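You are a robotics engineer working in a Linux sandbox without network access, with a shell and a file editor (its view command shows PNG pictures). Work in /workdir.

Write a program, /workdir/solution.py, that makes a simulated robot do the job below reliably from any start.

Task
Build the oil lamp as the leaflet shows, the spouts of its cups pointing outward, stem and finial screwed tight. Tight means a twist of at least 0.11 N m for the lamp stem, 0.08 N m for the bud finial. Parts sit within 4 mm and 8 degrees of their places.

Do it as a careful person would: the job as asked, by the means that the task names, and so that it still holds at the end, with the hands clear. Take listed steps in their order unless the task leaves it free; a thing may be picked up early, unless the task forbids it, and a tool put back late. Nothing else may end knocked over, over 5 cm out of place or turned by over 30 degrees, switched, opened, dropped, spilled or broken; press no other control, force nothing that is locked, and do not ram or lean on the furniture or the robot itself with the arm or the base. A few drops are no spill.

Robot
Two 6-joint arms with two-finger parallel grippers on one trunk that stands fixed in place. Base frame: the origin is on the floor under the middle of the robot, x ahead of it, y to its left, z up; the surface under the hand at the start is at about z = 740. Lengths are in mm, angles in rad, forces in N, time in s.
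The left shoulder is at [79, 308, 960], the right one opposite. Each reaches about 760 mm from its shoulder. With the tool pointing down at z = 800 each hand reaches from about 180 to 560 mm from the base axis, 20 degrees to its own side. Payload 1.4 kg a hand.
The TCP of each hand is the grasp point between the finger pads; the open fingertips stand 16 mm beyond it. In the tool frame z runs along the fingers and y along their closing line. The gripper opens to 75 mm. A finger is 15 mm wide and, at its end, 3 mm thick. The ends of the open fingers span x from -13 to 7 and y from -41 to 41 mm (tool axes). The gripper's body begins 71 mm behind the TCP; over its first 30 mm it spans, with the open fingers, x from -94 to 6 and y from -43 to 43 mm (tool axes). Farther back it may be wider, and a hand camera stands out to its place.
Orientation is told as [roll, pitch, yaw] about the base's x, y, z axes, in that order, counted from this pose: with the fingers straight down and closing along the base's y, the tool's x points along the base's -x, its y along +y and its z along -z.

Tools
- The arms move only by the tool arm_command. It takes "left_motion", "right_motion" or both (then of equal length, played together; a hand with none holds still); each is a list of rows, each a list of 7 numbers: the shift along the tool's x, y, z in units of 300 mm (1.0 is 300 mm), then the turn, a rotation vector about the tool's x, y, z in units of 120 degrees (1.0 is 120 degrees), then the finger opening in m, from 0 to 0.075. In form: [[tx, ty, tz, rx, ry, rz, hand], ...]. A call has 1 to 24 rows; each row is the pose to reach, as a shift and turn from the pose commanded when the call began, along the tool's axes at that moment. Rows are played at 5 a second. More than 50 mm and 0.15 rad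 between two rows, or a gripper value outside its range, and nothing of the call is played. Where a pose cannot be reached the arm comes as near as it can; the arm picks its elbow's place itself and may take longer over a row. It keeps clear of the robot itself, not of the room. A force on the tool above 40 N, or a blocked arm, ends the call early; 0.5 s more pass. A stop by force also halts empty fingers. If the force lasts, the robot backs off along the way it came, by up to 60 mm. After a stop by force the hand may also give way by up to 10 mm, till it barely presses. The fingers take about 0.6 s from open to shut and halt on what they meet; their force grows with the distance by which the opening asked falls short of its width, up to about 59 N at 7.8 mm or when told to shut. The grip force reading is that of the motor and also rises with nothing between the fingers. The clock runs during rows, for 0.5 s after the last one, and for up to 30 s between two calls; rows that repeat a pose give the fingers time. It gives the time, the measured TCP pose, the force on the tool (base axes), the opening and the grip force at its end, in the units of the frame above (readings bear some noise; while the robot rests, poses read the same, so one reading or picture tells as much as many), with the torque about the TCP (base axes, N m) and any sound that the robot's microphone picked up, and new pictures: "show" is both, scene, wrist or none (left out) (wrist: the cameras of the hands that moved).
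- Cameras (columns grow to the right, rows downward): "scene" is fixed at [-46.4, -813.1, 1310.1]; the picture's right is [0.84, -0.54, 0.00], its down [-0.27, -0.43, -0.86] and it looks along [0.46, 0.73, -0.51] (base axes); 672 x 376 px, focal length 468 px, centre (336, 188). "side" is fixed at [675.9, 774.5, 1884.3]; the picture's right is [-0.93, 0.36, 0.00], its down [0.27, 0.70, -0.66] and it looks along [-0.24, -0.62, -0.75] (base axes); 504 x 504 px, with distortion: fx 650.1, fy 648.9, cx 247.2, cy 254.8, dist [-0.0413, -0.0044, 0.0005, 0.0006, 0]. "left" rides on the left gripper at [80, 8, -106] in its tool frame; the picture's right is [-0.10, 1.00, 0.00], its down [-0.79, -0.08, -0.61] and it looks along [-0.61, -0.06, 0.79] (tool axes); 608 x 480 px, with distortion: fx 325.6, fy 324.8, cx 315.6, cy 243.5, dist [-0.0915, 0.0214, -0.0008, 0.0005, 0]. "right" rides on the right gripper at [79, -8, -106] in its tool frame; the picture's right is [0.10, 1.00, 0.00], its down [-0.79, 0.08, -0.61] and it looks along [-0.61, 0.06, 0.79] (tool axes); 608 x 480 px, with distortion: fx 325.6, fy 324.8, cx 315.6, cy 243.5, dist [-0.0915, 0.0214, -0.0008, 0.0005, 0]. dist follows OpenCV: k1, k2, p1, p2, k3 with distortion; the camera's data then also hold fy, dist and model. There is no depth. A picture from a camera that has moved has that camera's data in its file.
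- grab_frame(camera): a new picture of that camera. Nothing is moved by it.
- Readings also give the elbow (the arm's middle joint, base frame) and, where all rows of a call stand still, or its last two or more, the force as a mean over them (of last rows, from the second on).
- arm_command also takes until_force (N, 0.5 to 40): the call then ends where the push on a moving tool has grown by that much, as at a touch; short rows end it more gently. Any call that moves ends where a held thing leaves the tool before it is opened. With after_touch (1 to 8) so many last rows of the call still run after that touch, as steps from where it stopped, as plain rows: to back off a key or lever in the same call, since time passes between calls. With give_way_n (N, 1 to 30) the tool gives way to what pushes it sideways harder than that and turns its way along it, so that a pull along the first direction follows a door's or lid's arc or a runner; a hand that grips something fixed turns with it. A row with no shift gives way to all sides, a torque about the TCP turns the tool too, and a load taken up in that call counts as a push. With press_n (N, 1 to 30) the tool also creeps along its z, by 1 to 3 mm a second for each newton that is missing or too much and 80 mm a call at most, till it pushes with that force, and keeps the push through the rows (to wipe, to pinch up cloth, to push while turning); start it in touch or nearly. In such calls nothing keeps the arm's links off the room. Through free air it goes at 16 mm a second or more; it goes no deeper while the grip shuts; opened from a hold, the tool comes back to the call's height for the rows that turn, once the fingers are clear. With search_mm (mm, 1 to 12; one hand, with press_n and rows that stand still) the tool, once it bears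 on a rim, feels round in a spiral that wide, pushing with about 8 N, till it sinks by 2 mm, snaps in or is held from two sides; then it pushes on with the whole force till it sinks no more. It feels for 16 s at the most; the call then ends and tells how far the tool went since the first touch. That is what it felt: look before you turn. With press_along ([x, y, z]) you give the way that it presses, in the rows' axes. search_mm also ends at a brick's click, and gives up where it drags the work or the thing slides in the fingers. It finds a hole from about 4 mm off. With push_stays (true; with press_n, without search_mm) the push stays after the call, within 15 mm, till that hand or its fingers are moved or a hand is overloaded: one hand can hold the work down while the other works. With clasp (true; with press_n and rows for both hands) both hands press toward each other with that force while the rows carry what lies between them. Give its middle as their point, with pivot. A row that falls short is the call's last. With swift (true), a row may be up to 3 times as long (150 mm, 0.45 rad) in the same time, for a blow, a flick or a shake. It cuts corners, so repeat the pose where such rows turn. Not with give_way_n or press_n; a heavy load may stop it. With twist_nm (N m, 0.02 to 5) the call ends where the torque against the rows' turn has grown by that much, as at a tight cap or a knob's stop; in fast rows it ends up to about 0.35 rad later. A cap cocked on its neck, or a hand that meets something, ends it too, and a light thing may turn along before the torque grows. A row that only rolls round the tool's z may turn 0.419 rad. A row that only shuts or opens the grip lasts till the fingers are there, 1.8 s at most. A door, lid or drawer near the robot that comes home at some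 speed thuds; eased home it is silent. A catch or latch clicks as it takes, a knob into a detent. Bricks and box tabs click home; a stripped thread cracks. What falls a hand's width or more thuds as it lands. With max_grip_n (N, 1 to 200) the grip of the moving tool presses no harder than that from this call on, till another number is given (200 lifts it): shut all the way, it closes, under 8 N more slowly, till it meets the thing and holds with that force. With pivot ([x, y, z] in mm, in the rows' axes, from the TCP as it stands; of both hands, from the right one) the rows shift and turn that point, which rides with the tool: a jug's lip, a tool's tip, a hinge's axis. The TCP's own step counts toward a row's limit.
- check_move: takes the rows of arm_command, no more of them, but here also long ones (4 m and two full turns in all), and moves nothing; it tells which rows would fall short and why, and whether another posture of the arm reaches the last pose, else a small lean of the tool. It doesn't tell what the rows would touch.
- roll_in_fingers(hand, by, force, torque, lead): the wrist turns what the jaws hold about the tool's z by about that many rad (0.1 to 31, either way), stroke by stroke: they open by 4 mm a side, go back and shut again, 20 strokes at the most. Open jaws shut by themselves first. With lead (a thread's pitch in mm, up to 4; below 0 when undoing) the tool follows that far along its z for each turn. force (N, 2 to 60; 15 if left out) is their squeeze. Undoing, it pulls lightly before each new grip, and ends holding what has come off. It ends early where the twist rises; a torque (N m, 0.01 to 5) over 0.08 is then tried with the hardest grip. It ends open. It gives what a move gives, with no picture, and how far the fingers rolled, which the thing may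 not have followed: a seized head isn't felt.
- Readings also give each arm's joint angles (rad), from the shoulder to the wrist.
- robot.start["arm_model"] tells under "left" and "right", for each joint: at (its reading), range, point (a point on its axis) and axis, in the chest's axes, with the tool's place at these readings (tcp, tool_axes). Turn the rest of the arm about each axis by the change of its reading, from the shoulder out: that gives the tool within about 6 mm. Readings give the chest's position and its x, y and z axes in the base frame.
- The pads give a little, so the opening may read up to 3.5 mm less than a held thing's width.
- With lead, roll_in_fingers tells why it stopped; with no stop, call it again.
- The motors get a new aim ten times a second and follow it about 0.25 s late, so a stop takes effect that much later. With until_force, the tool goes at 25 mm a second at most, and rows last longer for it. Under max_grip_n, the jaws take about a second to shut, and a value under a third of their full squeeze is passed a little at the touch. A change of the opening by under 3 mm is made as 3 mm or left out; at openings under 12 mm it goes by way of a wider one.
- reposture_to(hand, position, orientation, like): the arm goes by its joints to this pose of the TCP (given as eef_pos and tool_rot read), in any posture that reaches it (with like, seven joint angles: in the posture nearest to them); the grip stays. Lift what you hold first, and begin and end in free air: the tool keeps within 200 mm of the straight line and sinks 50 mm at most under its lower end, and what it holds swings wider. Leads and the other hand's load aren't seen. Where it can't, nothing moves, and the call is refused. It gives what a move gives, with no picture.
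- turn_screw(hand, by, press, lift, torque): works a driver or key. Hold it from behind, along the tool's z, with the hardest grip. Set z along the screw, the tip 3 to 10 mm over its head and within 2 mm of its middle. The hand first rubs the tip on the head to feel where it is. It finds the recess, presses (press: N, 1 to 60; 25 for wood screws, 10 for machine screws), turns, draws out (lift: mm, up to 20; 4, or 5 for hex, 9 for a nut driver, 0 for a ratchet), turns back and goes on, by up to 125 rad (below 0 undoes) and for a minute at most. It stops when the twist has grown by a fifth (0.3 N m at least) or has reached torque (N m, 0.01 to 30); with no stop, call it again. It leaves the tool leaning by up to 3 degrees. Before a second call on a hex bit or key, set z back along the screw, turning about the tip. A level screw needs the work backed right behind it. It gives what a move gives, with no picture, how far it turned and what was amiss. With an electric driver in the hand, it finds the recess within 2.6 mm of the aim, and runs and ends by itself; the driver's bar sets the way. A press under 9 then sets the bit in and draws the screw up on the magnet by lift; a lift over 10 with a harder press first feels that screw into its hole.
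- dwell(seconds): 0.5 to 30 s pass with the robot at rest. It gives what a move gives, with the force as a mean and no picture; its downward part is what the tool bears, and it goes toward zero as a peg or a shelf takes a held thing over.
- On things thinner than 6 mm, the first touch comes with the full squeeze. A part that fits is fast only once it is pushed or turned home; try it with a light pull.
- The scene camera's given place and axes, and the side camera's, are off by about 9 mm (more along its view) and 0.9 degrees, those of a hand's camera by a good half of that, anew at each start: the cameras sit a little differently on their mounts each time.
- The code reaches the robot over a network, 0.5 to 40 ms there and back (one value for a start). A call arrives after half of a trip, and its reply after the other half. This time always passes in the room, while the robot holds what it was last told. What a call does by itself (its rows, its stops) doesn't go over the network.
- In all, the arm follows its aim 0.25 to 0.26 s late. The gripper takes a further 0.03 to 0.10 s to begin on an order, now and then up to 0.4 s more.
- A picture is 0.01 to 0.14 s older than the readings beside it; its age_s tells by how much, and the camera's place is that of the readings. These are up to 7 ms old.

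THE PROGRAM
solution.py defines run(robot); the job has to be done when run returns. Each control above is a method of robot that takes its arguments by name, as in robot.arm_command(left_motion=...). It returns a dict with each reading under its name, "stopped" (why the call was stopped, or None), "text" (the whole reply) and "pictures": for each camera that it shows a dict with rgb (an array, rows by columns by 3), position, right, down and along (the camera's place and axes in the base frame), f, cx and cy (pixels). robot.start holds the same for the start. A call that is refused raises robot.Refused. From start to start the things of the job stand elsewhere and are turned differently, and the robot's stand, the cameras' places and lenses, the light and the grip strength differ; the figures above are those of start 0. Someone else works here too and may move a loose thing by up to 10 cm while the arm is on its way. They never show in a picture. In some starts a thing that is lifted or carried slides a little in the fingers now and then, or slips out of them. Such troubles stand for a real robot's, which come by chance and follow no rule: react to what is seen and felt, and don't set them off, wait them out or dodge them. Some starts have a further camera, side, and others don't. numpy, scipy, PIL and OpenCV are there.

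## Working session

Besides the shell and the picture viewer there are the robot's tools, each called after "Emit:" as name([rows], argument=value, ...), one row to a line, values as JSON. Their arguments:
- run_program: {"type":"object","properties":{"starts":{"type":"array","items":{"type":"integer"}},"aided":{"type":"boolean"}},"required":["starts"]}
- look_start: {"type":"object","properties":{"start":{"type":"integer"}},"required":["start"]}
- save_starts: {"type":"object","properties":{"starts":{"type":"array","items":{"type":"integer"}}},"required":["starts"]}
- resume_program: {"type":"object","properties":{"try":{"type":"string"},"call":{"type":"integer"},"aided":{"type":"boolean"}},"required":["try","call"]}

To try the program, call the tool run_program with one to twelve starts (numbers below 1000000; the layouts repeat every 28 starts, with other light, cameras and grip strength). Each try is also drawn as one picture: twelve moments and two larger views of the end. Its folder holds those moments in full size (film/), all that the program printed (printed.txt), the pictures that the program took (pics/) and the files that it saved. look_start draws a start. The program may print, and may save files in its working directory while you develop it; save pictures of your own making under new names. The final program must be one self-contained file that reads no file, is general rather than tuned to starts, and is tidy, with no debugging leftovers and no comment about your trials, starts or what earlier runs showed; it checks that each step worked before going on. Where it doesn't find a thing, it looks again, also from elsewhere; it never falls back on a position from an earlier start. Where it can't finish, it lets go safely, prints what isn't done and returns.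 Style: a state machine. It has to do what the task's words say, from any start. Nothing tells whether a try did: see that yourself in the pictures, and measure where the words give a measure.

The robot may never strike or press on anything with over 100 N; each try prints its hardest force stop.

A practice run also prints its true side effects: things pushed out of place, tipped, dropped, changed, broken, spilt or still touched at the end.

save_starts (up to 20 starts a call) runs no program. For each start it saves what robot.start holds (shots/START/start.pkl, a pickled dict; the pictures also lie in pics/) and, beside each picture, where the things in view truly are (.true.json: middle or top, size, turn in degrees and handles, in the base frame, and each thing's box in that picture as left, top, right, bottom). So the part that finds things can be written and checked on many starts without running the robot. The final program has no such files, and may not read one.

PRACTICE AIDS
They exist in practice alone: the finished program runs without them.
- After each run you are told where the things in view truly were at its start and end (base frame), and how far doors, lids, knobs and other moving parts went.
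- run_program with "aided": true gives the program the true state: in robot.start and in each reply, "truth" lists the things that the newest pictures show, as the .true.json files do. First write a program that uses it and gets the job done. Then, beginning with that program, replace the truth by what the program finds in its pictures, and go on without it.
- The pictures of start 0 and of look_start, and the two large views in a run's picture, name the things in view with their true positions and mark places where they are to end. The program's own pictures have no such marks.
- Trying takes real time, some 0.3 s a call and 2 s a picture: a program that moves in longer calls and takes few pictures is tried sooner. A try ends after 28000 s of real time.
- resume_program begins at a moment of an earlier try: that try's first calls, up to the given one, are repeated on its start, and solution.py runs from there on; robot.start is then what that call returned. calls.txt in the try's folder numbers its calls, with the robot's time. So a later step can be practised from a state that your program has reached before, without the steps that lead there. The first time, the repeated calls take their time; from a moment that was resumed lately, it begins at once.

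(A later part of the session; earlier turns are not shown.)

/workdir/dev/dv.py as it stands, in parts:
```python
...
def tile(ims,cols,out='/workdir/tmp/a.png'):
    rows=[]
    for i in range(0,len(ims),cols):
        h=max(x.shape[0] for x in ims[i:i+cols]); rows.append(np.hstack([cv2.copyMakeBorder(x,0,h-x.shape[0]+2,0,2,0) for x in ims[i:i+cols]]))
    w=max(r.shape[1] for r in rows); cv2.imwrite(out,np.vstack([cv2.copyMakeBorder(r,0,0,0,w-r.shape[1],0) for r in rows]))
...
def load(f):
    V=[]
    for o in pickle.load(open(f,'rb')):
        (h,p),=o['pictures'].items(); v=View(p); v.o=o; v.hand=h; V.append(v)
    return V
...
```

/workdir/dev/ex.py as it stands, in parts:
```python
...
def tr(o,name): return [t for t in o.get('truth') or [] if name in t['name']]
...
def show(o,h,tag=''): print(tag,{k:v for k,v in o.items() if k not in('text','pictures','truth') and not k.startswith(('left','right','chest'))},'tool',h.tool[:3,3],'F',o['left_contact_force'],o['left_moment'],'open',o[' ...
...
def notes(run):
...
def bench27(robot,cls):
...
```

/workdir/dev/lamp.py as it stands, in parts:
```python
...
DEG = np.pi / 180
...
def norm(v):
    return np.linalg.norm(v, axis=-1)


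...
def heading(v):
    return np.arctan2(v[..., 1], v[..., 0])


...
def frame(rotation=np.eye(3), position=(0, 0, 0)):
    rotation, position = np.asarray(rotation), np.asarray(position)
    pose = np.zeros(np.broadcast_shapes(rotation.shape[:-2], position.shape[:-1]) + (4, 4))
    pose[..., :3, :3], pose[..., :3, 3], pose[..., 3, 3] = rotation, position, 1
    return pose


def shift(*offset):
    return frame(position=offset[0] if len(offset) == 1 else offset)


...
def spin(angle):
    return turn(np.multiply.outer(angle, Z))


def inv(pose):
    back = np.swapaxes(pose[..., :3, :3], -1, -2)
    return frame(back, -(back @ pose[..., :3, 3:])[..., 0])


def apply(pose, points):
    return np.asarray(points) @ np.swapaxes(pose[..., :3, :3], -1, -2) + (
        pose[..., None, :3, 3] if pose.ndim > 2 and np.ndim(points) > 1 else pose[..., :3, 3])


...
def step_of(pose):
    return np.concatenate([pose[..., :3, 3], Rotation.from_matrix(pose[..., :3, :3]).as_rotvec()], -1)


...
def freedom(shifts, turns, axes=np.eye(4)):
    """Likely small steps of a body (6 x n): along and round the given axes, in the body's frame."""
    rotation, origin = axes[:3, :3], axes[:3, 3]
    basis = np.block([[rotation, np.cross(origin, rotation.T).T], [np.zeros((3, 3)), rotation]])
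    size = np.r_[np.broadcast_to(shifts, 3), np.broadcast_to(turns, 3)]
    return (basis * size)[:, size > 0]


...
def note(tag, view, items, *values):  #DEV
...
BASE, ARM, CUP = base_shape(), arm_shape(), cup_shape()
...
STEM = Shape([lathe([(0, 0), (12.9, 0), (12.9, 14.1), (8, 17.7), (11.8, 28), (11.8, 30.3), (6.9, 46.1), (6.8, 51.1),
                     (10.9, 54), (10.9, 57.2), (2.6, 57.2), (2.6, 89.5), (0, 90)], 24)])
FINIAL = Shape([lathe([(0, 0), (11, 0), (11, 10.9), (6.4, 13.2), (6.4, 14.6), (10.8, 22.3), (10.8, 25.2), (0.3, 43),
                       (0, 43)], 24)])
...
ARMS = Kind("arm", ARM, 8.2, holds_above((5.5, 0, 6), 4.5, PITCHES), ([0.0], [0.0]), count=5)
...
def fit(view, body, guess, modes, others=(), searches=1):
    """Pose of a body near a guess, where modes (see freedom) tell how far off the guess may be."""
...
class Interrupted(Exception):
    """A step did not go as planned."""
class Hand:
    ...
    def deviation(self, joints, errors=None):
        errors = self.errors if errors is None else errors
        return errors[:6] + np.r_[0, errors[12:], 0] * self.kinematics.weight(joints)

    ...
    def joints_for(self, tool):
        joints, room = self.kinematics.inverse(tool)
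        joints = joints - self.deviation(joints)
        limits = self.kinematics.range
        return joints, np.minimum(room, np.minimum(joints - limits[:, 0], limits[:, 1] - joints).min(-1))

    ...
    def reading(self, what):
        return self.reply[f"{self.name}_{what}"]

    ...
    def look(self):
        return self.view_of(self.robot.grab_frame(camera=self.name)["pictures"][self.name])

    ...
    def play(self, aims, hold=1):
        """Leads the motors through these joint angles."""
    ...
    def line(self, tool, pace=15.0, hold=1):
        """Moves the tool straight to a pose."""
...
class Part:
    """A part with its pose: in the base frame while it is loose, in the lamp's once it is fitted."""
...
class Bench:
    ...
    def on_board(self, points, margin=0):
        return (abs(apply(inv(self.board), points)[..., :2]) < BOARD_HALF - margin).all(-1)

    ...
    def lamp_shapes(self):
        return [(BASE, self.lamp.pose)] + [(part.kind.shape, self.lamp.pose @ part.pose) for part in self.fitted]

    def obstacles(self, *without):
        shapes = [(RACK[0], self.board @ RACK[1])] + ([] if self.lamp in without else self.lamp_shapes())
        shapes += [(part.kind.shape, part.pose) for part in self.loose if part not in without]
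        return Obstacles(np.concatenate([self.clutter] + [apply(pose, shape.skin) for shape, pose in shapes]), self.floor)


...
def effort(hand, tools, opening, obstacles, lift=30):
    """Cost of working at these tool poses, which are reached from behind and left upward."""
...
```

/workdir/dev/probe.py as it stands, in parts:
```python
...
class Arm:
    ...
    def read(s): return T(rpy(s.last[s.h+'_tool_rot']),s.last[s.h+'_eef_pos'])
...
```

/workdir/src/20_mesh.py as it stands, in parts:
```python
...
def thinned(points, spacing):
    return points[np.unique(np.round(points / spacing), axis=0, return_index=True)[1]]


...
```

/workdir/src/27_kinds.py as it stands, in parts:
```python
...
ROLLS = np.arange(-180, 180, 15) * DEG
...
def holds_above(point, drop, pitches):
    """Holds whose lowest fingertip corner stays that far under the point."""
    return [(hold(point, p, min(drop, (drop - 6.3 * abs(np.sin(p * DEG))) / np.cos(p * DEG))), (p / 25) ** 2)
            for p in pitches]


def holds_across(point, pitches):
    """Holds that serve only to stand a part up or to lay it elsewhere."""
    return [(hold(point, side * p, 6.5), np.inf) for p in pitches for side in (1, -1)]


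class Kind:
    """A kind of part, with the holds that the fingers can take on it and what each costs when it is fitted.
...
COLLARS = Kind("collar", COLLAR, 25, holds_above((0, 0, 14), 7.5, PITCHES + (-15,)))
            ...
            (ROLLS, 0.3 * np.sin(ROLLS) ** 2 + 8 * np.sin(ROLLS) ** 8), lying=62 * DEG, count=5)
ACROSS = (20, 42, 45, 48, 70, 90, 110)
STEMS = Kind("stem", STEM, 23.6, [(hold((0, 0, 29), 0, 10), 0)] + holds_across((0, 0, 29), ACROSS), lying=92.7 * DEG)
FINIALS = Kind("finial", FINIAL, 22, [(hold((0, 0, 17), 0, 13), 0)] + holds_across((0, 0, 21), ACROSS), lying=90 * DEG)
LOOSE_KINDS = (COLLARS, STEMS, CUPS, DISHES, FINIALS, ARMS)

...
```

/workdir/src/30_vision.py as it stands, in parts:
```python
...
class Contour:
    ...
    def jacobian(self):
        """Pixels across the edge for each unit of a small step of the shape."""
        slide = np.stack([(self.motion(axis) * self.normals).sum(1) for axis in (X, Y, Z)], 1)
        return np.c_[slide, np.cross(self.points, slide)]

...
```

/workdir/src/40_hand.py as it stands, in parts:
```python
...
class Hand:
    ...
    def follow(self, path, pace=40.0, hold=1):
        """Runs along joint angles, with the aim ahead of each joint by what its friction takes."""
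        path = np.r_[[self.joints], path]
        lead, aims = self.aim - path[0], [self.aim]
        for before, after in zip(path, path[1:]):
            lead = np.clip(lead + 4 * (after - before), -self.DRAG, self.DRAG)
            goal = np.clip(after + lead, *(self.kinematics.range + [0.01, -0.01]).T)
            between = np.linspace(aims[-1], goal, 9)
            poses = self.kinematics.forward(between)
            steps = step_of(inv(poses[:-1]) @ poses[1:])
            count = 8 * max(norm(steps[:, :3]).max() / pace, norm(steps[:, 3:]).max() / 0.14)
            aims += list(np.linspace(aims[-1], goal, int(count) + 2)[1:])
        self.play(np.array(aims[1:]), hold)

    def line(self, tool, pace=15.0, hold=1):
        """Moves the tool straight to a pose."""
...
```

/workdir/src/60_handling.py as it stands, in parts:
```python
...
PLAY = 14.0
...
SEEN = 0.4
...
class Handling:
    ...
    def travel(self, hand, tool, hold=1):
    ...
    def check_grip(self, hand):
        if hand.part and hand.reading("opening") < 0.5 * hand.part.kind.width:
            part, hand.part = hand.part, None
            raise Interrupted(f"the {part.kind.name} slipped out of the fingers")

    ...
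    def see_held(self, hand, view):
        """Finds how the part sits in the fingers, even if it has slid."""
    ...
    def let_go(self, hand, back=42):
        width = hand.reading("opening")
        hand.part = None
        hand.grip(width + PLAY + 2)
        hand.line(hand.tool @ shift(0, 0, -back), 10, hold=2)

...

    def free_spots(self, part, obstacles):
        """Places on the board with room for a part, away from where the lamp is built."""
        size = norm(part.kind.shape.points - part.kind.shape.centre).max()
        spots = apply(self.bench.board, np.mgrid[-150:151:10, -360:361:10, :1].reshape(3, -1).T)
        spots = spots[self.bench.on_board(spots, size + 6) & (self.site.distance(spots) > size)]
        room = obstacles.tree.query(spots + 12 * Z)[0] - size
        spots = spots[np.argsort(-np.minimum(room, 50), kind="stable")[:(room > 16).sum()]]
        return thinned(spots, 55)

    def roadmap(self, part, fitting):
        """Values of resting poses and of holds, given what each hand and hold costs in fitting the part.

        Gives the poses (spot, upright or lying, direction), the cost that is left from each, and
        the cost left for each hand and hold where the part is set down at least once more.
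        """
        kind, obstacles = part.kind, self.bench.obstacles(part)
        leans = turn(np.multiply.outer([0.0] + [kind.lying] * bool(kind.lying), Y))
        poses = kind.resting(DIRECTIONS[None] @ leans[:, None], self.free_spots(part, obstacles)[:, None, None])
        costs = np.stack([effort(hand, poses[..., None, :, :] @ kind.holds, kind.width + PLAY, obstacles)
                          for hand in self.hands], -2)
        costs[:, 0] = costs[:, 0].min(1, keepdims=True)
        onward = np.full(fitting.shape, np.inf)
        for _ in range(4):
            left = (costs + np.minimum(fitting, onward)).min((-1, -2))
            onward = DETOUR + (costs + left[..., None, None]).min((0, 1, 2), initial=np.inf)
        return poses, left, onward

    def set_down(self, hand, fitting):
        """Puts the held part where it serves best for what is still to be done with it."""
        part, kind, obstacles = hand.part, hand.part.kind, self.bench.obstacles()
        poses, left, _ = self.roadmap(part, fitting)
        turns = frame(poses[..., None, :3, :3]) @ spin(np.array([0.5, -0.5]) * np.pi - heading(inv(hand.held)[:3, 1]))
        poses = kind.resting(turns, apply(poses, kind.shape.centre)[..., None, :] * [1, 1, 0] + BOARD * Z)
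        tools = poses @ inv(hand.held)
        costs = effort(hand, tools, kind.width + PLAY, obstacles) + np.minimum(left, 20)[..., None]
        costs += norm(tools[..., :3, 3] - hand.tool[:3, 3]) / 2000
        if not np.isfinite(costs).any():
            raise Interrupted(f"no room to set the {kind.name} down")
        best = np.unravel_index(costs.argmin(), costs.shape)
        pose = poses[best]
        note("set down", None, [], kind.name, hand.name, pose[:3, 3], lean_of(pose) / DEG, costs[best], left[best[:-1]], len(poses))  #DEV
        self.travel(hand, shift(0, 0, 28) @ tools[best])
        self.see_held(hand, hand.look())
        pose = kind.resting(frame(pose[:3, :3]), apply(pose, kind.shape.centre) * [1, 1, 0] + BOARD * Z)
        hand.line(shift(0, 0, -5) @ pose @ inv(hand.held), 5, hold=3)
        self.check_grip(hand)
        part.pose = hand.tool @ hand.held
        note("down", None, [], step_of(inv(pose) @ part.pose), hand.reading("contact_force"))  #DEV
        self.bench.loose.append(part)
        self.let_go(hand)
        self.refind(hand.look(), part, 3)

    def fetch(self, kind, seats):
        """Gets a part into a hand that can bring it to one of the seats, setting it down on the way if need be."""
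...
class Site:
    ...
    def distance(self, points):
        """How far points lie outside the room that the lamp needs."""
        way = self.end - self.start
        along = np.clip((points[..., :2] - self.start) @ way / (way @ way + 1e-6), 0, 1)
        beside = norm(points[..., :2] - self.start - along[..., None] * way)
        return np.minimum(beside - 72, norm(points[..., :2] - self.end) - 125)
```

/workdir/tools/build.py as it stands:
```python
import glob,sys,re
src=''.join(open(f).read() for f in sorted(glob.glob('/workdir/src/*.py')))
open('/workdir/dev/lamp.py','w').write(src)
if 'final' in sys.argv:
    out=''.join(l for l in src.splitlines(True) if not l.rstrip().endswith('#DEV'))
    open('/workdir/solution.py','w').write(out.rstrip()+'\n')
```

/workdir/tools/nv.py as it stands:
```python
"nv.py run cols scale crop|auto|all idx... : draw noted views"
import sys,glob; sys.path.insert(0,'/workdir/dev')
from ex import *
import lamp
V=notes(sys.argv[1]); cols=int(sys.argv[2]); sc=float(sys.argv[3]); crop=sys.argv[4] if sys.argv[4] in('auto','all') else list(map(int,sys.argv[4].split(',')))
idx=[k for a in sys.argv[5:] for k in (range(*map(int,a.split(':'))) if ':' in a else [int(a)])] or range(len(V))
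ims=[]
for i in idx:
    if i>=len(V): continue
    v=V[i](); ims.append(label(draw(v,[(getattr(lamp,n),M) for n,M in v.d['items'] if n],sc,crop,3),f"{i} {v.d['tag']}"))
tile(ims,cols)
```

```bash
cd /workdir; python - <<'EOF'
s=open('/workdir/src/60_handling.py').read()
old=s[s.index('    def free_spots'):s.index('    def roadmap')]
new='''    def free_spots(self, kind, obstacles):
        """Places on the board with room for an upright part, away from where the lamp is built."""
        size = norm(kind.shape.points[:, :2]).max()
        spots = apply(self.bench.board, np.mgrid[-150:151:10, -360:361:10, :1].reshape(3, -1).T)
        spots = spots[self.bench.on_board(spots, size + 8) & (self.site.distance(spots) > size)]
        room = obstacles.tree.query(spots + 12 * Z)[0] - size
        return thinned(spots[np.argsort(-room)[:(room > 16).sum()]], 50)

    def crowding(self, kind, poses, obstacles):
        """Cost of resting poses that leave little room round the part."""
        points = apply(poses, kind.balls[::2, :3])
        room = obstacles.tree.query(points, distance_upper_bound=40)[0].min(-1)
        fits = (room > 14) & (self.bench.on_board(points, 6) & (self.site.distance(points) > -10)).all(-1)
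        return np.where(fits, 0.3 * (1 - np.minimum(room, 40) / 40), np.inf)

'''
s=s.replace(old,new).replace('self.free_spots(part, obstacles)','self.free_spots(kind, obstacles)')
s=s.replace('''        costs[:, 0] = costs[:, 0].min(1, keepdims=True)
''','''        costs[:, 0] = costs[:, 0].min(1, keepdims=True)
        crowding = self.crowding(kind, poses, obstacles)
''').replace('left = (costs + np.minimum(fitting, onward)).min((-1, -2))','left = crowding + (costs + np.minimum(fitting, onward)).min((-1, -2))')
s=s.replace('''+ np.minimum(left, 20)[..., None]
''','''+ np.minimum(left, 20)[..., None]
        costs += self.crowding(kind, poses, obstacles)
''')
open('/workdir/src/60_handling.py','w').write(s)
s=open('/workdir/src/27_kinds.py').read()
old=s[s.index('ACROSS = '):s.index('LOOSE_KINDS')]
s=s.replace(old,'''ACROSS = (42, 45, 48, 70, 90, 110)
STEMS = Kind("stem", STEM, 23.6, holds_above((0, 0, 29), 10, (0, 8, 16)) + holds_across((0, 0, 29), ACROSS),
             lying=92.7 * DEG)
FINIALS = Kind("finial", FINIAL, 22, holds_above((0, 0, 17), 13, (0, 8, 16)) + holds_across((0, 0, 21), ACROSS),
               lying=90 * DEG)
''')
open('/workdir/src/27_kinds.py','w').write(s)
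EOF
cat > src/70_fitting.py <<'EOF'

# ---------------------------------------------------------------------------------------------
# Fitting a held part to the lamp
# ---------------------------------------------------------------------------------------------

# A seat: the part's final pose in the lamp's frame, the point of the part that enters first,
# and how far it then still has to sink.
Seat = namedtuple("Seat", "pose tip depth")


class Fitting(Handling):
    """Lines a held part up with its seat by sight, and lowers it."""

    STICK = np.array([0.007, 0.026, 0.016, 0.0125, 0.011, 0.0125])

    def see_lamp(self, hand, view, doubt=2.0):
        lamp = self.bench.lamp
        body = [(BASE, np.eye(4))] + [(part.kind.shape, part.pose) for part in self.bench.fitted]
        others = [(hand.part.kind.shape, view.tool @ hand.held)] if hand.part and hand.part is not lamp else []
        modes = freedom([doubt, doubt, 2], [0.005, 0.005, 0.012 * doubt], shift(0, 0, 70))
        found = fit(view, body, lamp.pose, modes, others, 1 + (doubt > 2))
        if found.score < SEEN:
            note("no lamp", view, [(shape, found.pose @ M) for shape, M in body], found.score, found.count)  #DEV
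            raise Interrupted("the lamp is not where it was")
        lamp.pose = found.pose
        self.lamp_score = found.score  #DEV

    def sight(self, hand, seat, grip):
        """Looks at lamp and held part, and gives the part's pose in the seat's frame."""
        view = hand.look()
        self.see_lamp(hand, view)
        modes = freedom([0.6, 0.3, 0.6], [0.01, 0.02, 0.015], inv(grip) @ shift(0, 0, 8))
        found = fit(view, hand.part.kind.shape, view.tool @ grip, modes, self.bench.lamp_shapes())
        hand.held = inv(view.tool) @ found.pose
        local = inv(self.bench.lamp.pose @ seat.pose) @ found.pose
        note("sight", view, [(hand.part.kind.shape, found.pose)] + self.bench.lamp_shapes(), self.lamp_score, found.score, step_of(local), hand.reading("contact_force"))  #DEV
        return local

    def over(self, hand, seat, height, roll=0.0):
        """Tool pose that has the held part so high over its seat."""
        return self.bench.lamp.pose @ seat.pose @ shift(0, 0, height) @ spin(roll) @ inv(hand.held)

    def line_up(self, hand, seat, grip):
        """Nudges the wrist joints till a turn of the shoulder alone would lead the tip into its seat.

        Gives the shoulder's turn that brings the tip to the mouth, and the turn for each further mm.
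        """
        rest, extra, last = hand.joints, np.zeros(6), np.zeros(6)
        hand.play(rest[None], 0)
        for _ in range(10):
            local = self.sight(hand, seat, grip)
            tool, joints = hand.tool, hand.joints
            tip = apply(tool @ hand.held, seat.tip)
            mouth = apply(self.bench.lamp.pose @ seat.pose, seat.tip + seat.depth * Z)
            slides, turns = np.split(hand.kinematics.jacobian(joints + hand.deviation(joints)), 2)
            turns = tool[:3, :3] @ turns
            slides = tool[:3, :3] @ slides + np.cross(turns.T, tip - tool[:3, 3]).T
            twist = 0 if hand.part.kind.round else -heading(local[:3, 0])
            drop, *wrist = np.linalg.solve(np.r_[slides, turns[2:]][:, [1, 3, 4, 5]], np.r_[mouth - tip, twist])
            miss = norm((slides[:, 3:5] @ wrist[:2])[:2])
            note("  miss", None, [], (slides[:, 3:5] @ wrist[:2])[:2], twist / DEG, tip[2] - mouth[2])  #DEV
            if miss < 0.45 and abs(twist) < 1 * DEG:
                break
            step = np.r_[0, 0, 0, wrist] * (abs(np.r_[0, 0, 0, wrist]) > [1, 1, 1, 0.0013, 0.0013, 0.008])
            extra += 0.002 * ((last * step > 0) & (abs(step) > 0.6 * abs(last))) - 0.001 * (last * step < 0)
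            last, goal = step, np.r_[rest[:3], joints[3:]] + step
            hand.play(np.array([goal + np.sign(step) * (self.STICK + extra)] * 2 + [goal]), 0)
        return drop, -1 / slides[2, 1]

    def lower(self, hand, seat, roll):
        """Brings the held part from above onto its seat's mouth, and presses lightly."""
        self.travel(hand, self.over(hand, seat, seat.depth + 24, roll), hold=2)
        view = hand.look()
        self.see_lamp(hand, view, 4)
        self.see_held(hand, view)
        grip = hand.held
        hand.line(self.over(hand, seat, seat.depth + 8, roll), 5)
        drop, rate = self.line_up(hand, seat, grip)
        aims = np.tile(hand.aim, (4, 1))
        aims[:, 1] = hand.joints[1] + np.sign(rate) * np.linspace(0.015, 0.02 + abs(drop + 3 * rate), 4)
        hand.play(aims)
        return grip

    def best_roll(self, hand, seat):
        rolls = ROLLS if hand.part.kind.round else np.zeros(1)
        tools = self.over(hand, seat, seat.depth, rolls)
        costs = effort(hand, tools, hand.part.kind.width + PLAY, self.bench.obstacles(), 24)
        costs += 0.3 * hand.joints_for(tools)[0][:, 5] ** 2
        return costs.min(), rolls[costs.argmin()]

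    def insert(self, hand, seat):
        """Slides the held part home, trying anew where it comes to rest on the rim."""
        roll = self.best_roll(hand, seat)[1]
        for _ in range(5):
            grip = self.lower(hand, seat, roll)
            hand.line(self.over(hand, seat, -6, roll), 3)
            self.check_grip(hand)
            local = self.sight(hand, seat, grip)
            if apply(local, seat.tip)[2] - seat.tip[2] < 2:
                hand.line(self.over(hand, seat, 0, roll), 3)
                return
            hand.line(shift(0, 0, seat.depth + 22 - local[2, 3]) @ hand.tool, 4)
        raise Interrupted(f"the {hand.part.kind.name} does not go into its seat")

    def leave(self, hand, seat):
        """Lets go of a seated part and looks that it has stayed."""
        part = hand.part
        pose = self.bench.lamp.pose @ seat.pose
        part.pose = seat.pose
        self.bench.fitted.append(part)
        self.let_go(hand)
        view = hand.look()
        self.see_lamp(hand, view)
        pose = self.bench.lamp.pose @ seat.pose
        others = self.bench.lamp_shapes()[:-1]
        found = fit(view, part.kind.shape, pose, freedom(1, [0.02, 0.02, 0.03]), others, 2)
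        note("left", view, [(part.kind.shape, found.pose)] + others, self.lamp_score, found.score, step_of(inv(pose) @ found.pose))  #DEV
        part.pose = inv(self.bench.lamp.pose) @ found.pose

EOF
python tools/build.py; cat > solution.py <<'EOF'
import sys; sys.path.insert(0,'/workdir/dev')
from ex import *
def run(robot):
    sys.stdout=open('out.txt','w',buffering=1)
    w=bench27(robot,Fitting); b=w.bench
    seat=Seat(shift(0,0,86.8),np.zeros(3),26.2)
    h=w.fetch(COLLARS,(b.lamp.pose@seat.pose)[None]); w.insert(h,seat); w.leave(h,seat)
    seat=Seat(shift(0,0,102.8),np.zeros(3),10.2)
    h=w.fetch(STEMS,(b.lamp.pose@seat.pose@shift(0,0,10))[None])
    w.travel(h,w.over(h,seat,40,w.best_roll(h,seat)[1]))
    pickle.dump((h.held,b.lamp.pose,[(p.kind.name,p.pose) for p in b.fitted]),open('/workdir/tmp/st.pkl','wb'))
    robot.dwell(seconds=.5)
EOF
```

```text
(no output)
```

Emit:
resume_program(try="021_start27", call=86)

```text
start 27: the program ran to its end; ended at 197 s after 65 calls; force stops 0; side effects: diya stem is still touched; picture: runs/025_start27/film.png
truly, at the start (base frame, mm): lamp arm middle [404.0, 384.0, 780.0], turned 0.0 degrees; oil cup middle [328.0, -64.0, 762.0], turned 114.0 degrees; lamp arm middle [404.0, 342.0, 780.0], turned 0.0 degrees; oil cup middle [386.0, -342.0, 753.0], turned 20.0 degrees; lamp arm middle [404.0, 300.0, 780.0], turned 0.0 degrees; oil cup middle [240.0, -226.0, 762.0], turned -63.0 degrees; lamp arm middle [404.0, 258.0, 780.0], turned 0.0 degrees; oil cup middle [501.0, 88.0, 762.0], turned 64.0 degrees; lamp arm middle [404.0, 216.0, 780.0], turned 0.0 degrees; oil cup middle [246.0, -39.0, 762.0], turned -84.0 degrees; locking collar middle [239.0, 289.0, 757.0], turned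 126.0 degrees; top dish middle [434.0, -201.0, 761.0], turned -169.0 degrees; lamp stem middle [236.0, 43.0, 761.0], turned 129.0 degrees; bud finial middle [416.0, -38.0, 760.0], turned -150.0 degrees; oil lamp base middle [375.0, 50.0, 805.0], turned -90.0 degrees; red felt board middle [365.0, 50.0, 762.0], turned -90.0 degrees
truly, at the end (base frame, mm): lamp arm middle [404.0, 384.0, 780.0], turned 0.0 degrees; oil cup middle [328.0, -64.0, 762.0], turned 114.0 degrees; lamp arm middle [404.0, 342.0, 780.0], turned 0.0 degrees; oil cup middle [386.0, -342.0, 753.0], turned 20.0 degrees; lamp arm middle [404.0, 300.0, 780.0], turned 0.0 degrees; oil cup middle [240.0, -226.0, 762.0], turned -63.0 degrees; lamp arm middle [404.0, 258.0, 780.0], turned 0.0 degrees; oil cup middle [501.0, 88.0, 762.0], turned 64.0 degrees; lamp arm middle [434.0, 50.0, 821.0], turned 0.0 degrees; oil cup middle [246.0, -39.0, 762.0], turned -84.0 degrees; locking collar middle [375.0, 51.0, 844.0], turned 141.0 degrees; top dish middle [434.0, -201.0, 761.0], turned -169.0 degrees; lamp stem middle [376.0, 53.0, 935.0], turned -171.0 degrees; bud finial middle [418.0, -39.0, 760.0], turned -63.0 degrees; oil lamp base middle [375.0, 50.0, 805.0], turned -90.0 degrees; red felt board middle [365.0, 50.0, 762.0], turned -90.0 degrees
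```

```bash
cd /workdir; cat runs/025_start27/out.txt; python tools/nv.py 025 6 0.8 130,30,500,345
```

```text
1s fetch collar [234. 287. 757.] left [0, 8] True 0.15 0.15
1s refind#0 collar 0.68 222 [-0.13 0.48 -2.72][-0.26 0.2 -0.49]
1s refind#1 collar 0.64 242 [-0.88 -1.1  0.11][-0.06 0.2 -0.06]
1s at grasp [ 3.85 -4.55 -1.3 ][ 0.92 0.91 -0.34] [-0.6, 0.6, 8.8]
1s grip 23.00
1s held#2 0.59 0.59 224 [-1.69 -0.12 0.25][ 0.15 -0.03 0.42]
1s held#3 0.58 0.58 223 [-0.23 -0.08 0.21][0.11 0.11 0.17]
1s sight#4 0.61 0.60 [-0.47 0.14 31.38][ 0.13 0.21 15.33] [-0.6, -0.8, -0.5]
1s   miss [ 1.47 -0.89] 0.00 5.11
1s sight#5 0.60 0.60 [ 1.97 -1.69 30.84][-0.19 -0.31 15.32] [1.4, -1.4, 0.9]
1s   miss [-0.96  0.95] 0.00 4.68
1s sight#6 0.59 0.58 [ 0.99 -0.92 30.85][-0.03 -0.18 15.28] [0.2, 0.0, -0.2]
1s   miss [-0.1   0.36] 0.00 4.33
1s sight#7 0.56 0.57 [ 0.94 -0.45 -2.55][ 0.11 -0.05 14.94] [1.9, -1.2, 6.1]
2s left#8 0.52 0.55 [ 0.45 0.42 -0.83][ 0.49 0.26 -0.06]
2s fetch stem [232.    42.   760.46] left [12, 12] False 4.57 0.57
2s refind#9 stem 0.61 197 [-0.96 -0.25 -1.4 ][ 0.21 0.32 -0.02]
2s refind#10 stem 0.60 226 [ 0.7 -1.05 0.65][-0.11 -0.1 -0.01]
2s at grasp [1.72 0.03 1.97][-0.02 0.24 0.08] [-0.4, -0.1, 2.0]
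2s grip 22.20
3s held#11 0.59 0.58 226 [ 0.46 -0.22 -0.4 ][ 0.06 0.37 -0.06]
3s set down stem left [280.86 132.82 762.58] 92.70 2.07 2.00 58
3s held#12 0.53 0.51 224 [-0.15 0.12 0.23][ 0.04 -0.14 -0.16]
3s down [1.33 4.71 2.64][ 0.14 -0.33 0.84] [-2.3, 0.3, 9.0]
4s refind#13 stem 0.55 198 [-1.18 0.11 -0.1 ][0.13 0.31 0. ]
4s fetch stem [276.27 180.3  760.21] left [8, 12] False 2.08 0.08
4s refind#14 stem 0.51 163 [ 0.85 1.07 -0.49][ 0.03 -0.09 0.01]
4s refind#15 stem 0.48 179 [ 0.11 1.28 -0.59][ 0.4 -0.09 0.03]
4s at grasp [ 2.01 -5.82 -1.09][ 0.77 -0.  -1.52] [-0.6, 3.7, 8.0]
4s grip 22.20
4s held#16 0.53 0.53 186 [-0.81 -0.16 0.41][0.09 0.2 0.47]
5s set down stem left [280.86 177.77 749.  ] 0.00 0.01 0.00 58
5s held#17 0.55 0.56 185 [ 0.31 -0.01 -0.16][ 0.05 0.39 -0.01]
5s down [2.69 1.42 1.2 ][-0.27 -1.55 0.35] [-2.8, 2.4, 6.5]
5s refind#18 stem 0.63 173 [-2.98 -0.46 1.12][-0.02 0.63 -0.66]
5s fetch stem [282.05 178.8  796.23] left [0, 10] True 0.00 0.00
6s refind#19 stem 0.51 186 [-0.28 2.24 -1.67][-0.21 0.41 -0.49]
6s refind#20 stem 0.53 218 [ 0.18 -0.5 -0.66][-0.21 0.32 -0.56]
6s at grasp [-0.01 -2.28 1.93][0.35 0.09 0.16] [1.0, 0.2, 2.5]
6s grip 22.20
6s held#21 0.48 0.49 201 [-0.77 -0.1  0.75][-0.7  0.01 0.12]
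```

View /workdir/tmp/a.png

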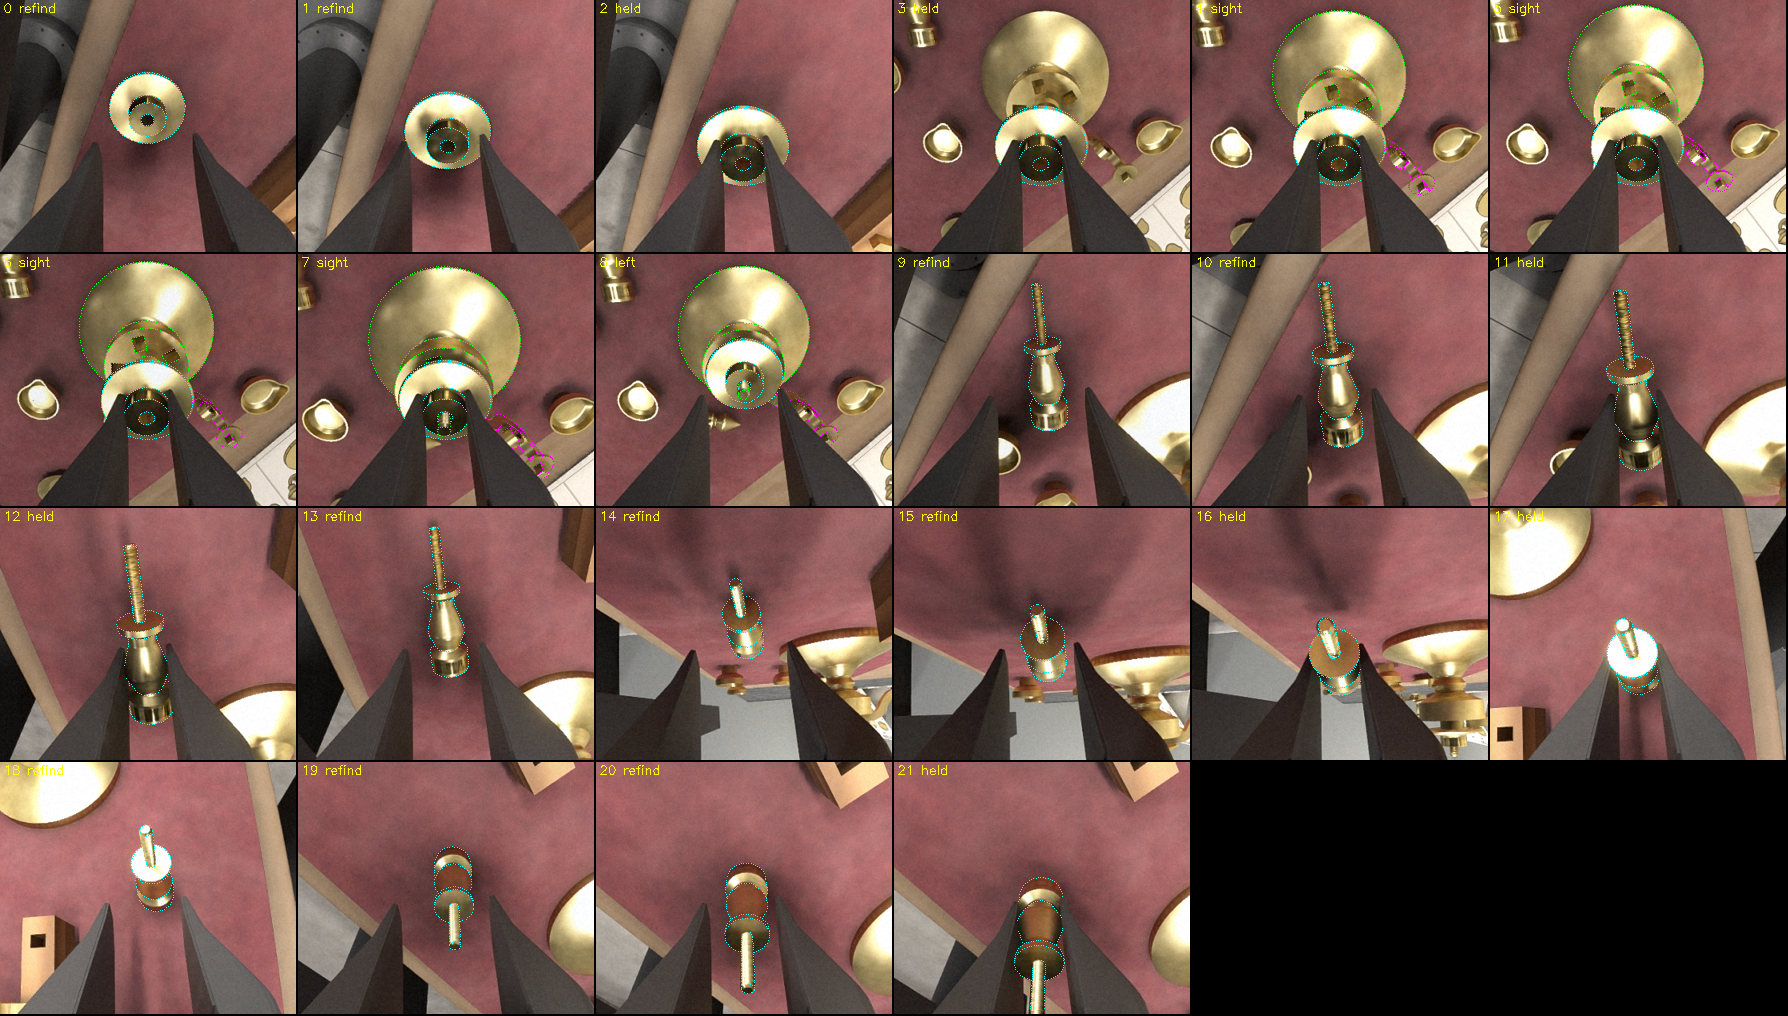

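```bash
cd /workdir; tail -2 runs/025_start27/calls.txt
python - <<'EOF'
s=open('/workdir/src/40_hand.py').read()
s=s.replace('''        self.play(np.array(aims[1:]), hold)
''','''        self.play(np.array(aims[1:]), hold)
        with open("moves.pkl", "ab") as f: __import__("pickle").dump((self.name, path, np.array(aims), self.joints, hold, self.part and self.part.kind.name), f)  #DEV
''')
open('/workdir/src/40_hand.py','w').write(s)
EOF
python tools/build.py; cat > solution.py <<'EOF'
import sys; sys.path.insert(0,'/workdir/dev')
from ex import *
def run(robot):
    sys.stdout=open('out.txt','w',buffering=1)
    w=bench27(robot,Fitting); b=w.bench; h=w.hands[0]
    h.held,b.lamp.pose,F=pickle.load(open('/workdir/tmp/st.pkl','rb')); b.fitted=[Part(k,M) for k,(n,M) in zip((ARMS,COLLARS),F)]
    b.loose=[p for p in b.loose if p.kind not in(COLLARS,STEMS)]; h.part=Part(STEMS,h.tool@h.held)
    seat=Seat(shift(0,0,102.8),np.zeros(3),10.2)
    roll=w.best_roll(h,seat)[1]+90*DEG
    grip=w.lower(h,seat,roll); l=w.sight(h,seat,grip); show(h.reply,h)
    h.line(w.over(h,seat,l[2,3]-6,roll),3); l=w.sight(h,seat,grip); show(h.reply,h); print(tr(h.robot.grab_frame(camera='left'),'stem'))
    for k in range(1,7):
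        A=np.linspace(k-1,k,5)[1:]*30*DEG
        h.follow(h.joints_for(w.over(h,seat,l[2,3]-6,roll-A))[0]); l=w.sight(h,seat,grip); show(h.reply,h); o=h.robot.grab_frame(camera='left'); print([(t['centre'],t['yaw'],t['tilt']) for t in tr(o,'stem')+tr(o,'base')])
    robot.dwell(seconds=.5)
EOF
```

```text
150 196.2 s arm_command
151 197.2 s dwell
```

Emit:
resume_program(try="025_start27", call=151, aided=true)

```text
start 27: the program crashed; ended at 202 s after 2 calls; force stops 0; side effects: none; picture: runs/026_start27/film.png
truly, at the start (base frame, mm): lamp arm middle [404.0, 384.0, 780.0], turned 0.0 degrees; oil cup middle [328.0, -64.0, 762.0], turned 114.0 degrees; lamp arm middle [404.0, 342.0, 780.0], turned 0.0 degrees; oil cup middle [386.0, -342.0, 753.0], turned 20.0 degrees; lamp arm middle [404.0, 300.0, 780.0], turned 0.0 degrees; oil cup middle [240.0, -226.0, 762.0], turned -63.0 degrees; lamp arm middle [404.0, 258.0, 780.0], turned 0.0 degrees; oil cup middle [501.0, 88.0, 762.0], turned 64.0 degrees; lamp arm middle [404.0, 216.0, 780.0], turned 0.0 degrees; oil cup middle [246.0, -39.0, 762.0], turned -84.0 degrees; locking collar middle [239.0, 289.0, 757.0], turned 126.0 degrees; top dish middle [434.0, -201.0, 761.0], turned -169.0 degrees; lamp stem middle [236.0, 43.0, 761.0], turned 129.0 degrees; bud finial middle [416.0, -38.0, 760.0], turned -150.0 degrees; oil lamp base middle [375.0, 50.0, 805.0], turned -90.0 degrees; red felt board middle [365.0, 50.0, 762.0], turned -90.0 degrees
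truly, at the end (base frame, mm): lamp arm middle [405.0, 384.0, 780.0], turned 0.0 degrees; oil cup middle [329.0, -64.0, 762.0], turned 114.0 degrees; lamp arm middle [405.0, 342.0, 780.0], turned 0.0 degrees; oil cup middle [386.0, -342.0, 753.0], turned 20.0 degrees; lamp arm middle [405.0, 300.0, 780.0], turned 0.0 degrees; oil cup middle [240.0, -226.0, 762.0], turned -63.0 degrees; lamp arm middle [405.0, 258.0, 780.0], turned 0.0 degrees; oil cup middle [501.0, 87.0, 762.0], turned 64.0 degrees; lamp arm middle [435.0, 50.0, 821.0], turned 0.0 degrees; oil cup middle [247.0, -39.0, 762.0], turned -84.0 degrees; locking collar middle [375.0, 51.0, 844.0], turned 141.0 degrees; top dish middle [434.0, -201.0, 761.0], turned -169.0 degrees; lamp stem middle [346.0, 114.0, 769.0], turned 42.0 degrees; bud finial middle [418.0, -40.0, 760.0], turned -63.0 degrees; oil lamp base middle [375.0, 50.0, 805.0], turned -90.0 degrees; red felt board middle [365.0, 50.0, 762.0], turned -90.0 degrees
Traceback (most recent call last):
  File "solution.py", line 10, in run
    grip=w.lower(h,seat,roll); l=w.sight(h,seat,grip); show(h.reply,h)
  File "/workdir/dev/lamp.py", line 1168, in lower
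    self.travel(hand, self.over(hand, seat, seat.depth + 24, roll), hold=2)
    ~~~~~~~~~~~^^^^^^^^^^^^^^^^^^^^^^^^^^^^^^^^^^^^^^^^^^^^^^^^^^^^^^^^^^^^
  File "/workdir/dev/lamp.py", line 913, in travel
    self.check_grip(hand)
    ~~~~~~~~~~~~~~~^^^^^^
  File "/workdir/dev/lamp.py", line 926, in check_grip
    raise Interrupted(f"the {part.kind.name} slipped out of the fingers")
lamp.Interrupted: the stem slipped out of the fingers
```

```bash
cd /workdir; cat runs/026_start27/out.txt; tail -3 runs/026_start27/calls.txt; ls runs/026_start27 runs/026_start27/film; python - <<'EOF'
import cv2,glob,numpy as np
fs=sorted(glob.glob('/workdir/runs/026_start27/film/*'))
ims=[cv2.imread(f)[20:260,230:480] for f in fs[:12]]
cv2.imwrite('/workdir/tmp/a.png',np.vstack([np.hstack(ims[:6]),np.hstack(ims[6:12])]))
EOF
```

```text
151 196.7 s dwell
152 197.5 s reposture_to
153 201.6 s arm_command
runs/026_start27:
calls.txt
film
film.png
moves.pkl
out.txt
printed.txt
solution.py

runs/026_start27/film:
00_108s.png
01_115s.png
02_123s.png
03_132s.png
04_139s.png
05_148s.png
06_148s.png
07_158s.png
08_170s.png
09_183s.png
10_196s.png
11_202s.png
```

View /workdir/tmp/a.png

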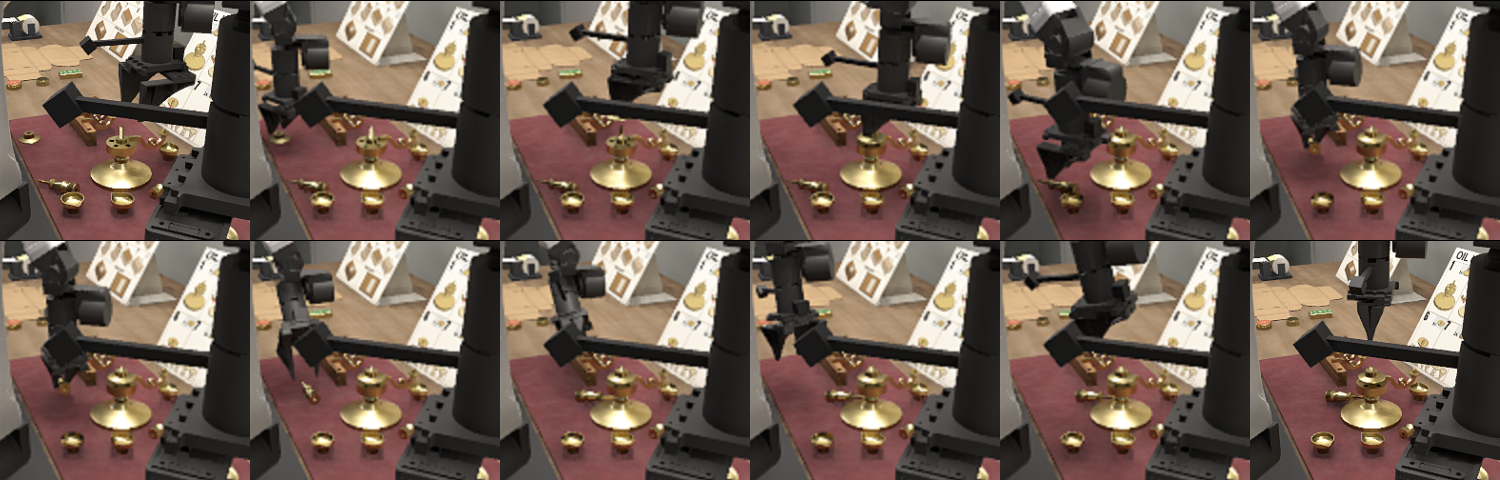

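```bash
cd /workdir; cat > solution.py <<'EOF'
import sys; sys.path.insert(0,'/workdir/dev')
from ex import *
def run(robot):
    sys.stdout=open('out.txt','w',buffering=1)
    w=bench27(robot,Fitting); b=w.bench
    seat=Seat(shift(0,0,86.8),np.zeros(3),26.2)
    h=w.fetch(COLLARS,(b.lamp.pose@seat.pose)[None]); w.insert(h,seat); w.leave(h,seat)
    seat=Seat(shift(0,0,102.8),np.zeros(3),10.2)
    h=w.fetch(STEMS,(b.lamp.pose@seat.pose@shift(0,0,10))[None])
    roll=w.best_roll(h,seat)[1]+90*DEG
    def T(): o=h.robot.grab_frame(camera='left'); print('   TRUE',[(t['centre'],t['yaw'],t['tilt']) for t in tr(o,'stem')+tr(o,'base')],h.reading('moment'),{k:v for k,v in h.reply.items() if 'sound' in k})
    grip=w.lower(h,seat,roll); l=w.sight(h,seat,grip); T()
    h.line(w.over(h,seat,l[2,3]-6,roll),3); l=w.sight(h,seat,grip); T()
    for k in range(1,7):
        A=np.linspace(k-1,k,5)[1:]*30*DEG
        h.follow(h.joints_for(w.over(h,seat,l[2,3]-6,roll-A))[0]); l=w.sight(h,seat,grip); T()
    h.grip(32); T(); robot.dwell(seconds=2); T()
    for k in range(3):
        h.reply=robot.roll_in_fingers(hand='left',by=6.28,force=15,torque=0.2,lead=1.0); print(h.reply['text'][:600]); T()
        note('roll',h.look(),[])
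EOF
```

```text
(no output)
```

Emit:
resume_program(try="021_start27", call=86, aided=true)

```text
start 27: the program ran to its end; ended at 349 s after 112 calls; force stops 0; side effects: diya stem is still touched; picture: runs/027_start27/film.png
truly, at the start (base frame, mm): lamp arm middle [404.0, 384.0, 780.0], turned 0.0 degrees; oil cup middle [328.0, -64.0, 762.0], turned 114.0 degrees; lamp arm middle [404.0, 342.0, 780.0], turned 0.0 degrees; oil cup middle [386.0, -342.0, 753.0], turned 20.0 degrees; lamp arm middle [404.0, 300.0, 780.0], turned 0.0 degrees; oil cup middle [240.0, -226.0, 762.0], turned -63.0 degrees; lamp arm middle [404.0, 258.0, 780.0], turned 0.0 degrees; oil cup middle [501.0, 88.0, 762.0], turned 64.0 degrees; lamp arm middle [404.0, 216.0, 780.0], turned 0.0 degrees; oil cup middle [246.0, -39.0, 762.0], turned -84.0 degrees; locking collar middle [239.0, 289.0, 757.0], turned 126.0 degrees; top dish middle [434.0, -201.0, 761.0], turned -169.0 degrees; lamp stem middle [236.0, 43.0, 761.0], turned 129.0 degrees; bud finial middle [416.0, -38.0, 760.0], turned -150.0 degrees; oil lamp base middle [375.0, 50.0, 805.0], turned -90.0 degrees; red felt board middle [365.0, 50.0, 762.0], turned -90.0 degrees
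truly, at the end (base frame, mm): lamp arm middle [404.0, 384.0, 780.0], turned 0.0 degrees; oil cup middle [328.0, -64.0, 762.0], turned 114.0 degrees; lamp arm middle [404.0, 342.0, 780.0], turned 0.0 degrees; oil cup middle [386.0, -342.0, 753.0], turned 20.0 degrees; lamp arm middle [404.0, 300.0, 780.0], turned 0.0 degrees; oil cup middle [240.0, -226.0, 762.0], turned -63.0 degrees; lamp arm middle [404.0, 258.0, 780.0], turned 0.0 degrees; oil cup middle [501.0, 88.0, 762.0], turned 64.0 degrees; lamp arm middle [434.0, 48.0, 821.0], turned -2.0 degrees; oil cup middle [246.0, -39.0, 762.0], turned -84.0 degrees; locking collar middle [376.0, 51.0, 844.0], turned 116.0 degrees; top dish middle [434.0, -201.0, 761.0], turned -169.0 degrees; lamp stem middle [375.0, 50.0, 900.0], turned 38.0 degrees; bud finial middle [418.0, -39.0, 760.0], turned -63.0 degrees; oil lamp base middle [375.0, 50.0, 805.0], turned -92.0 degrees; red felt board middle [365.0, 50.0, 762.0], turned -90.0 degrees
```

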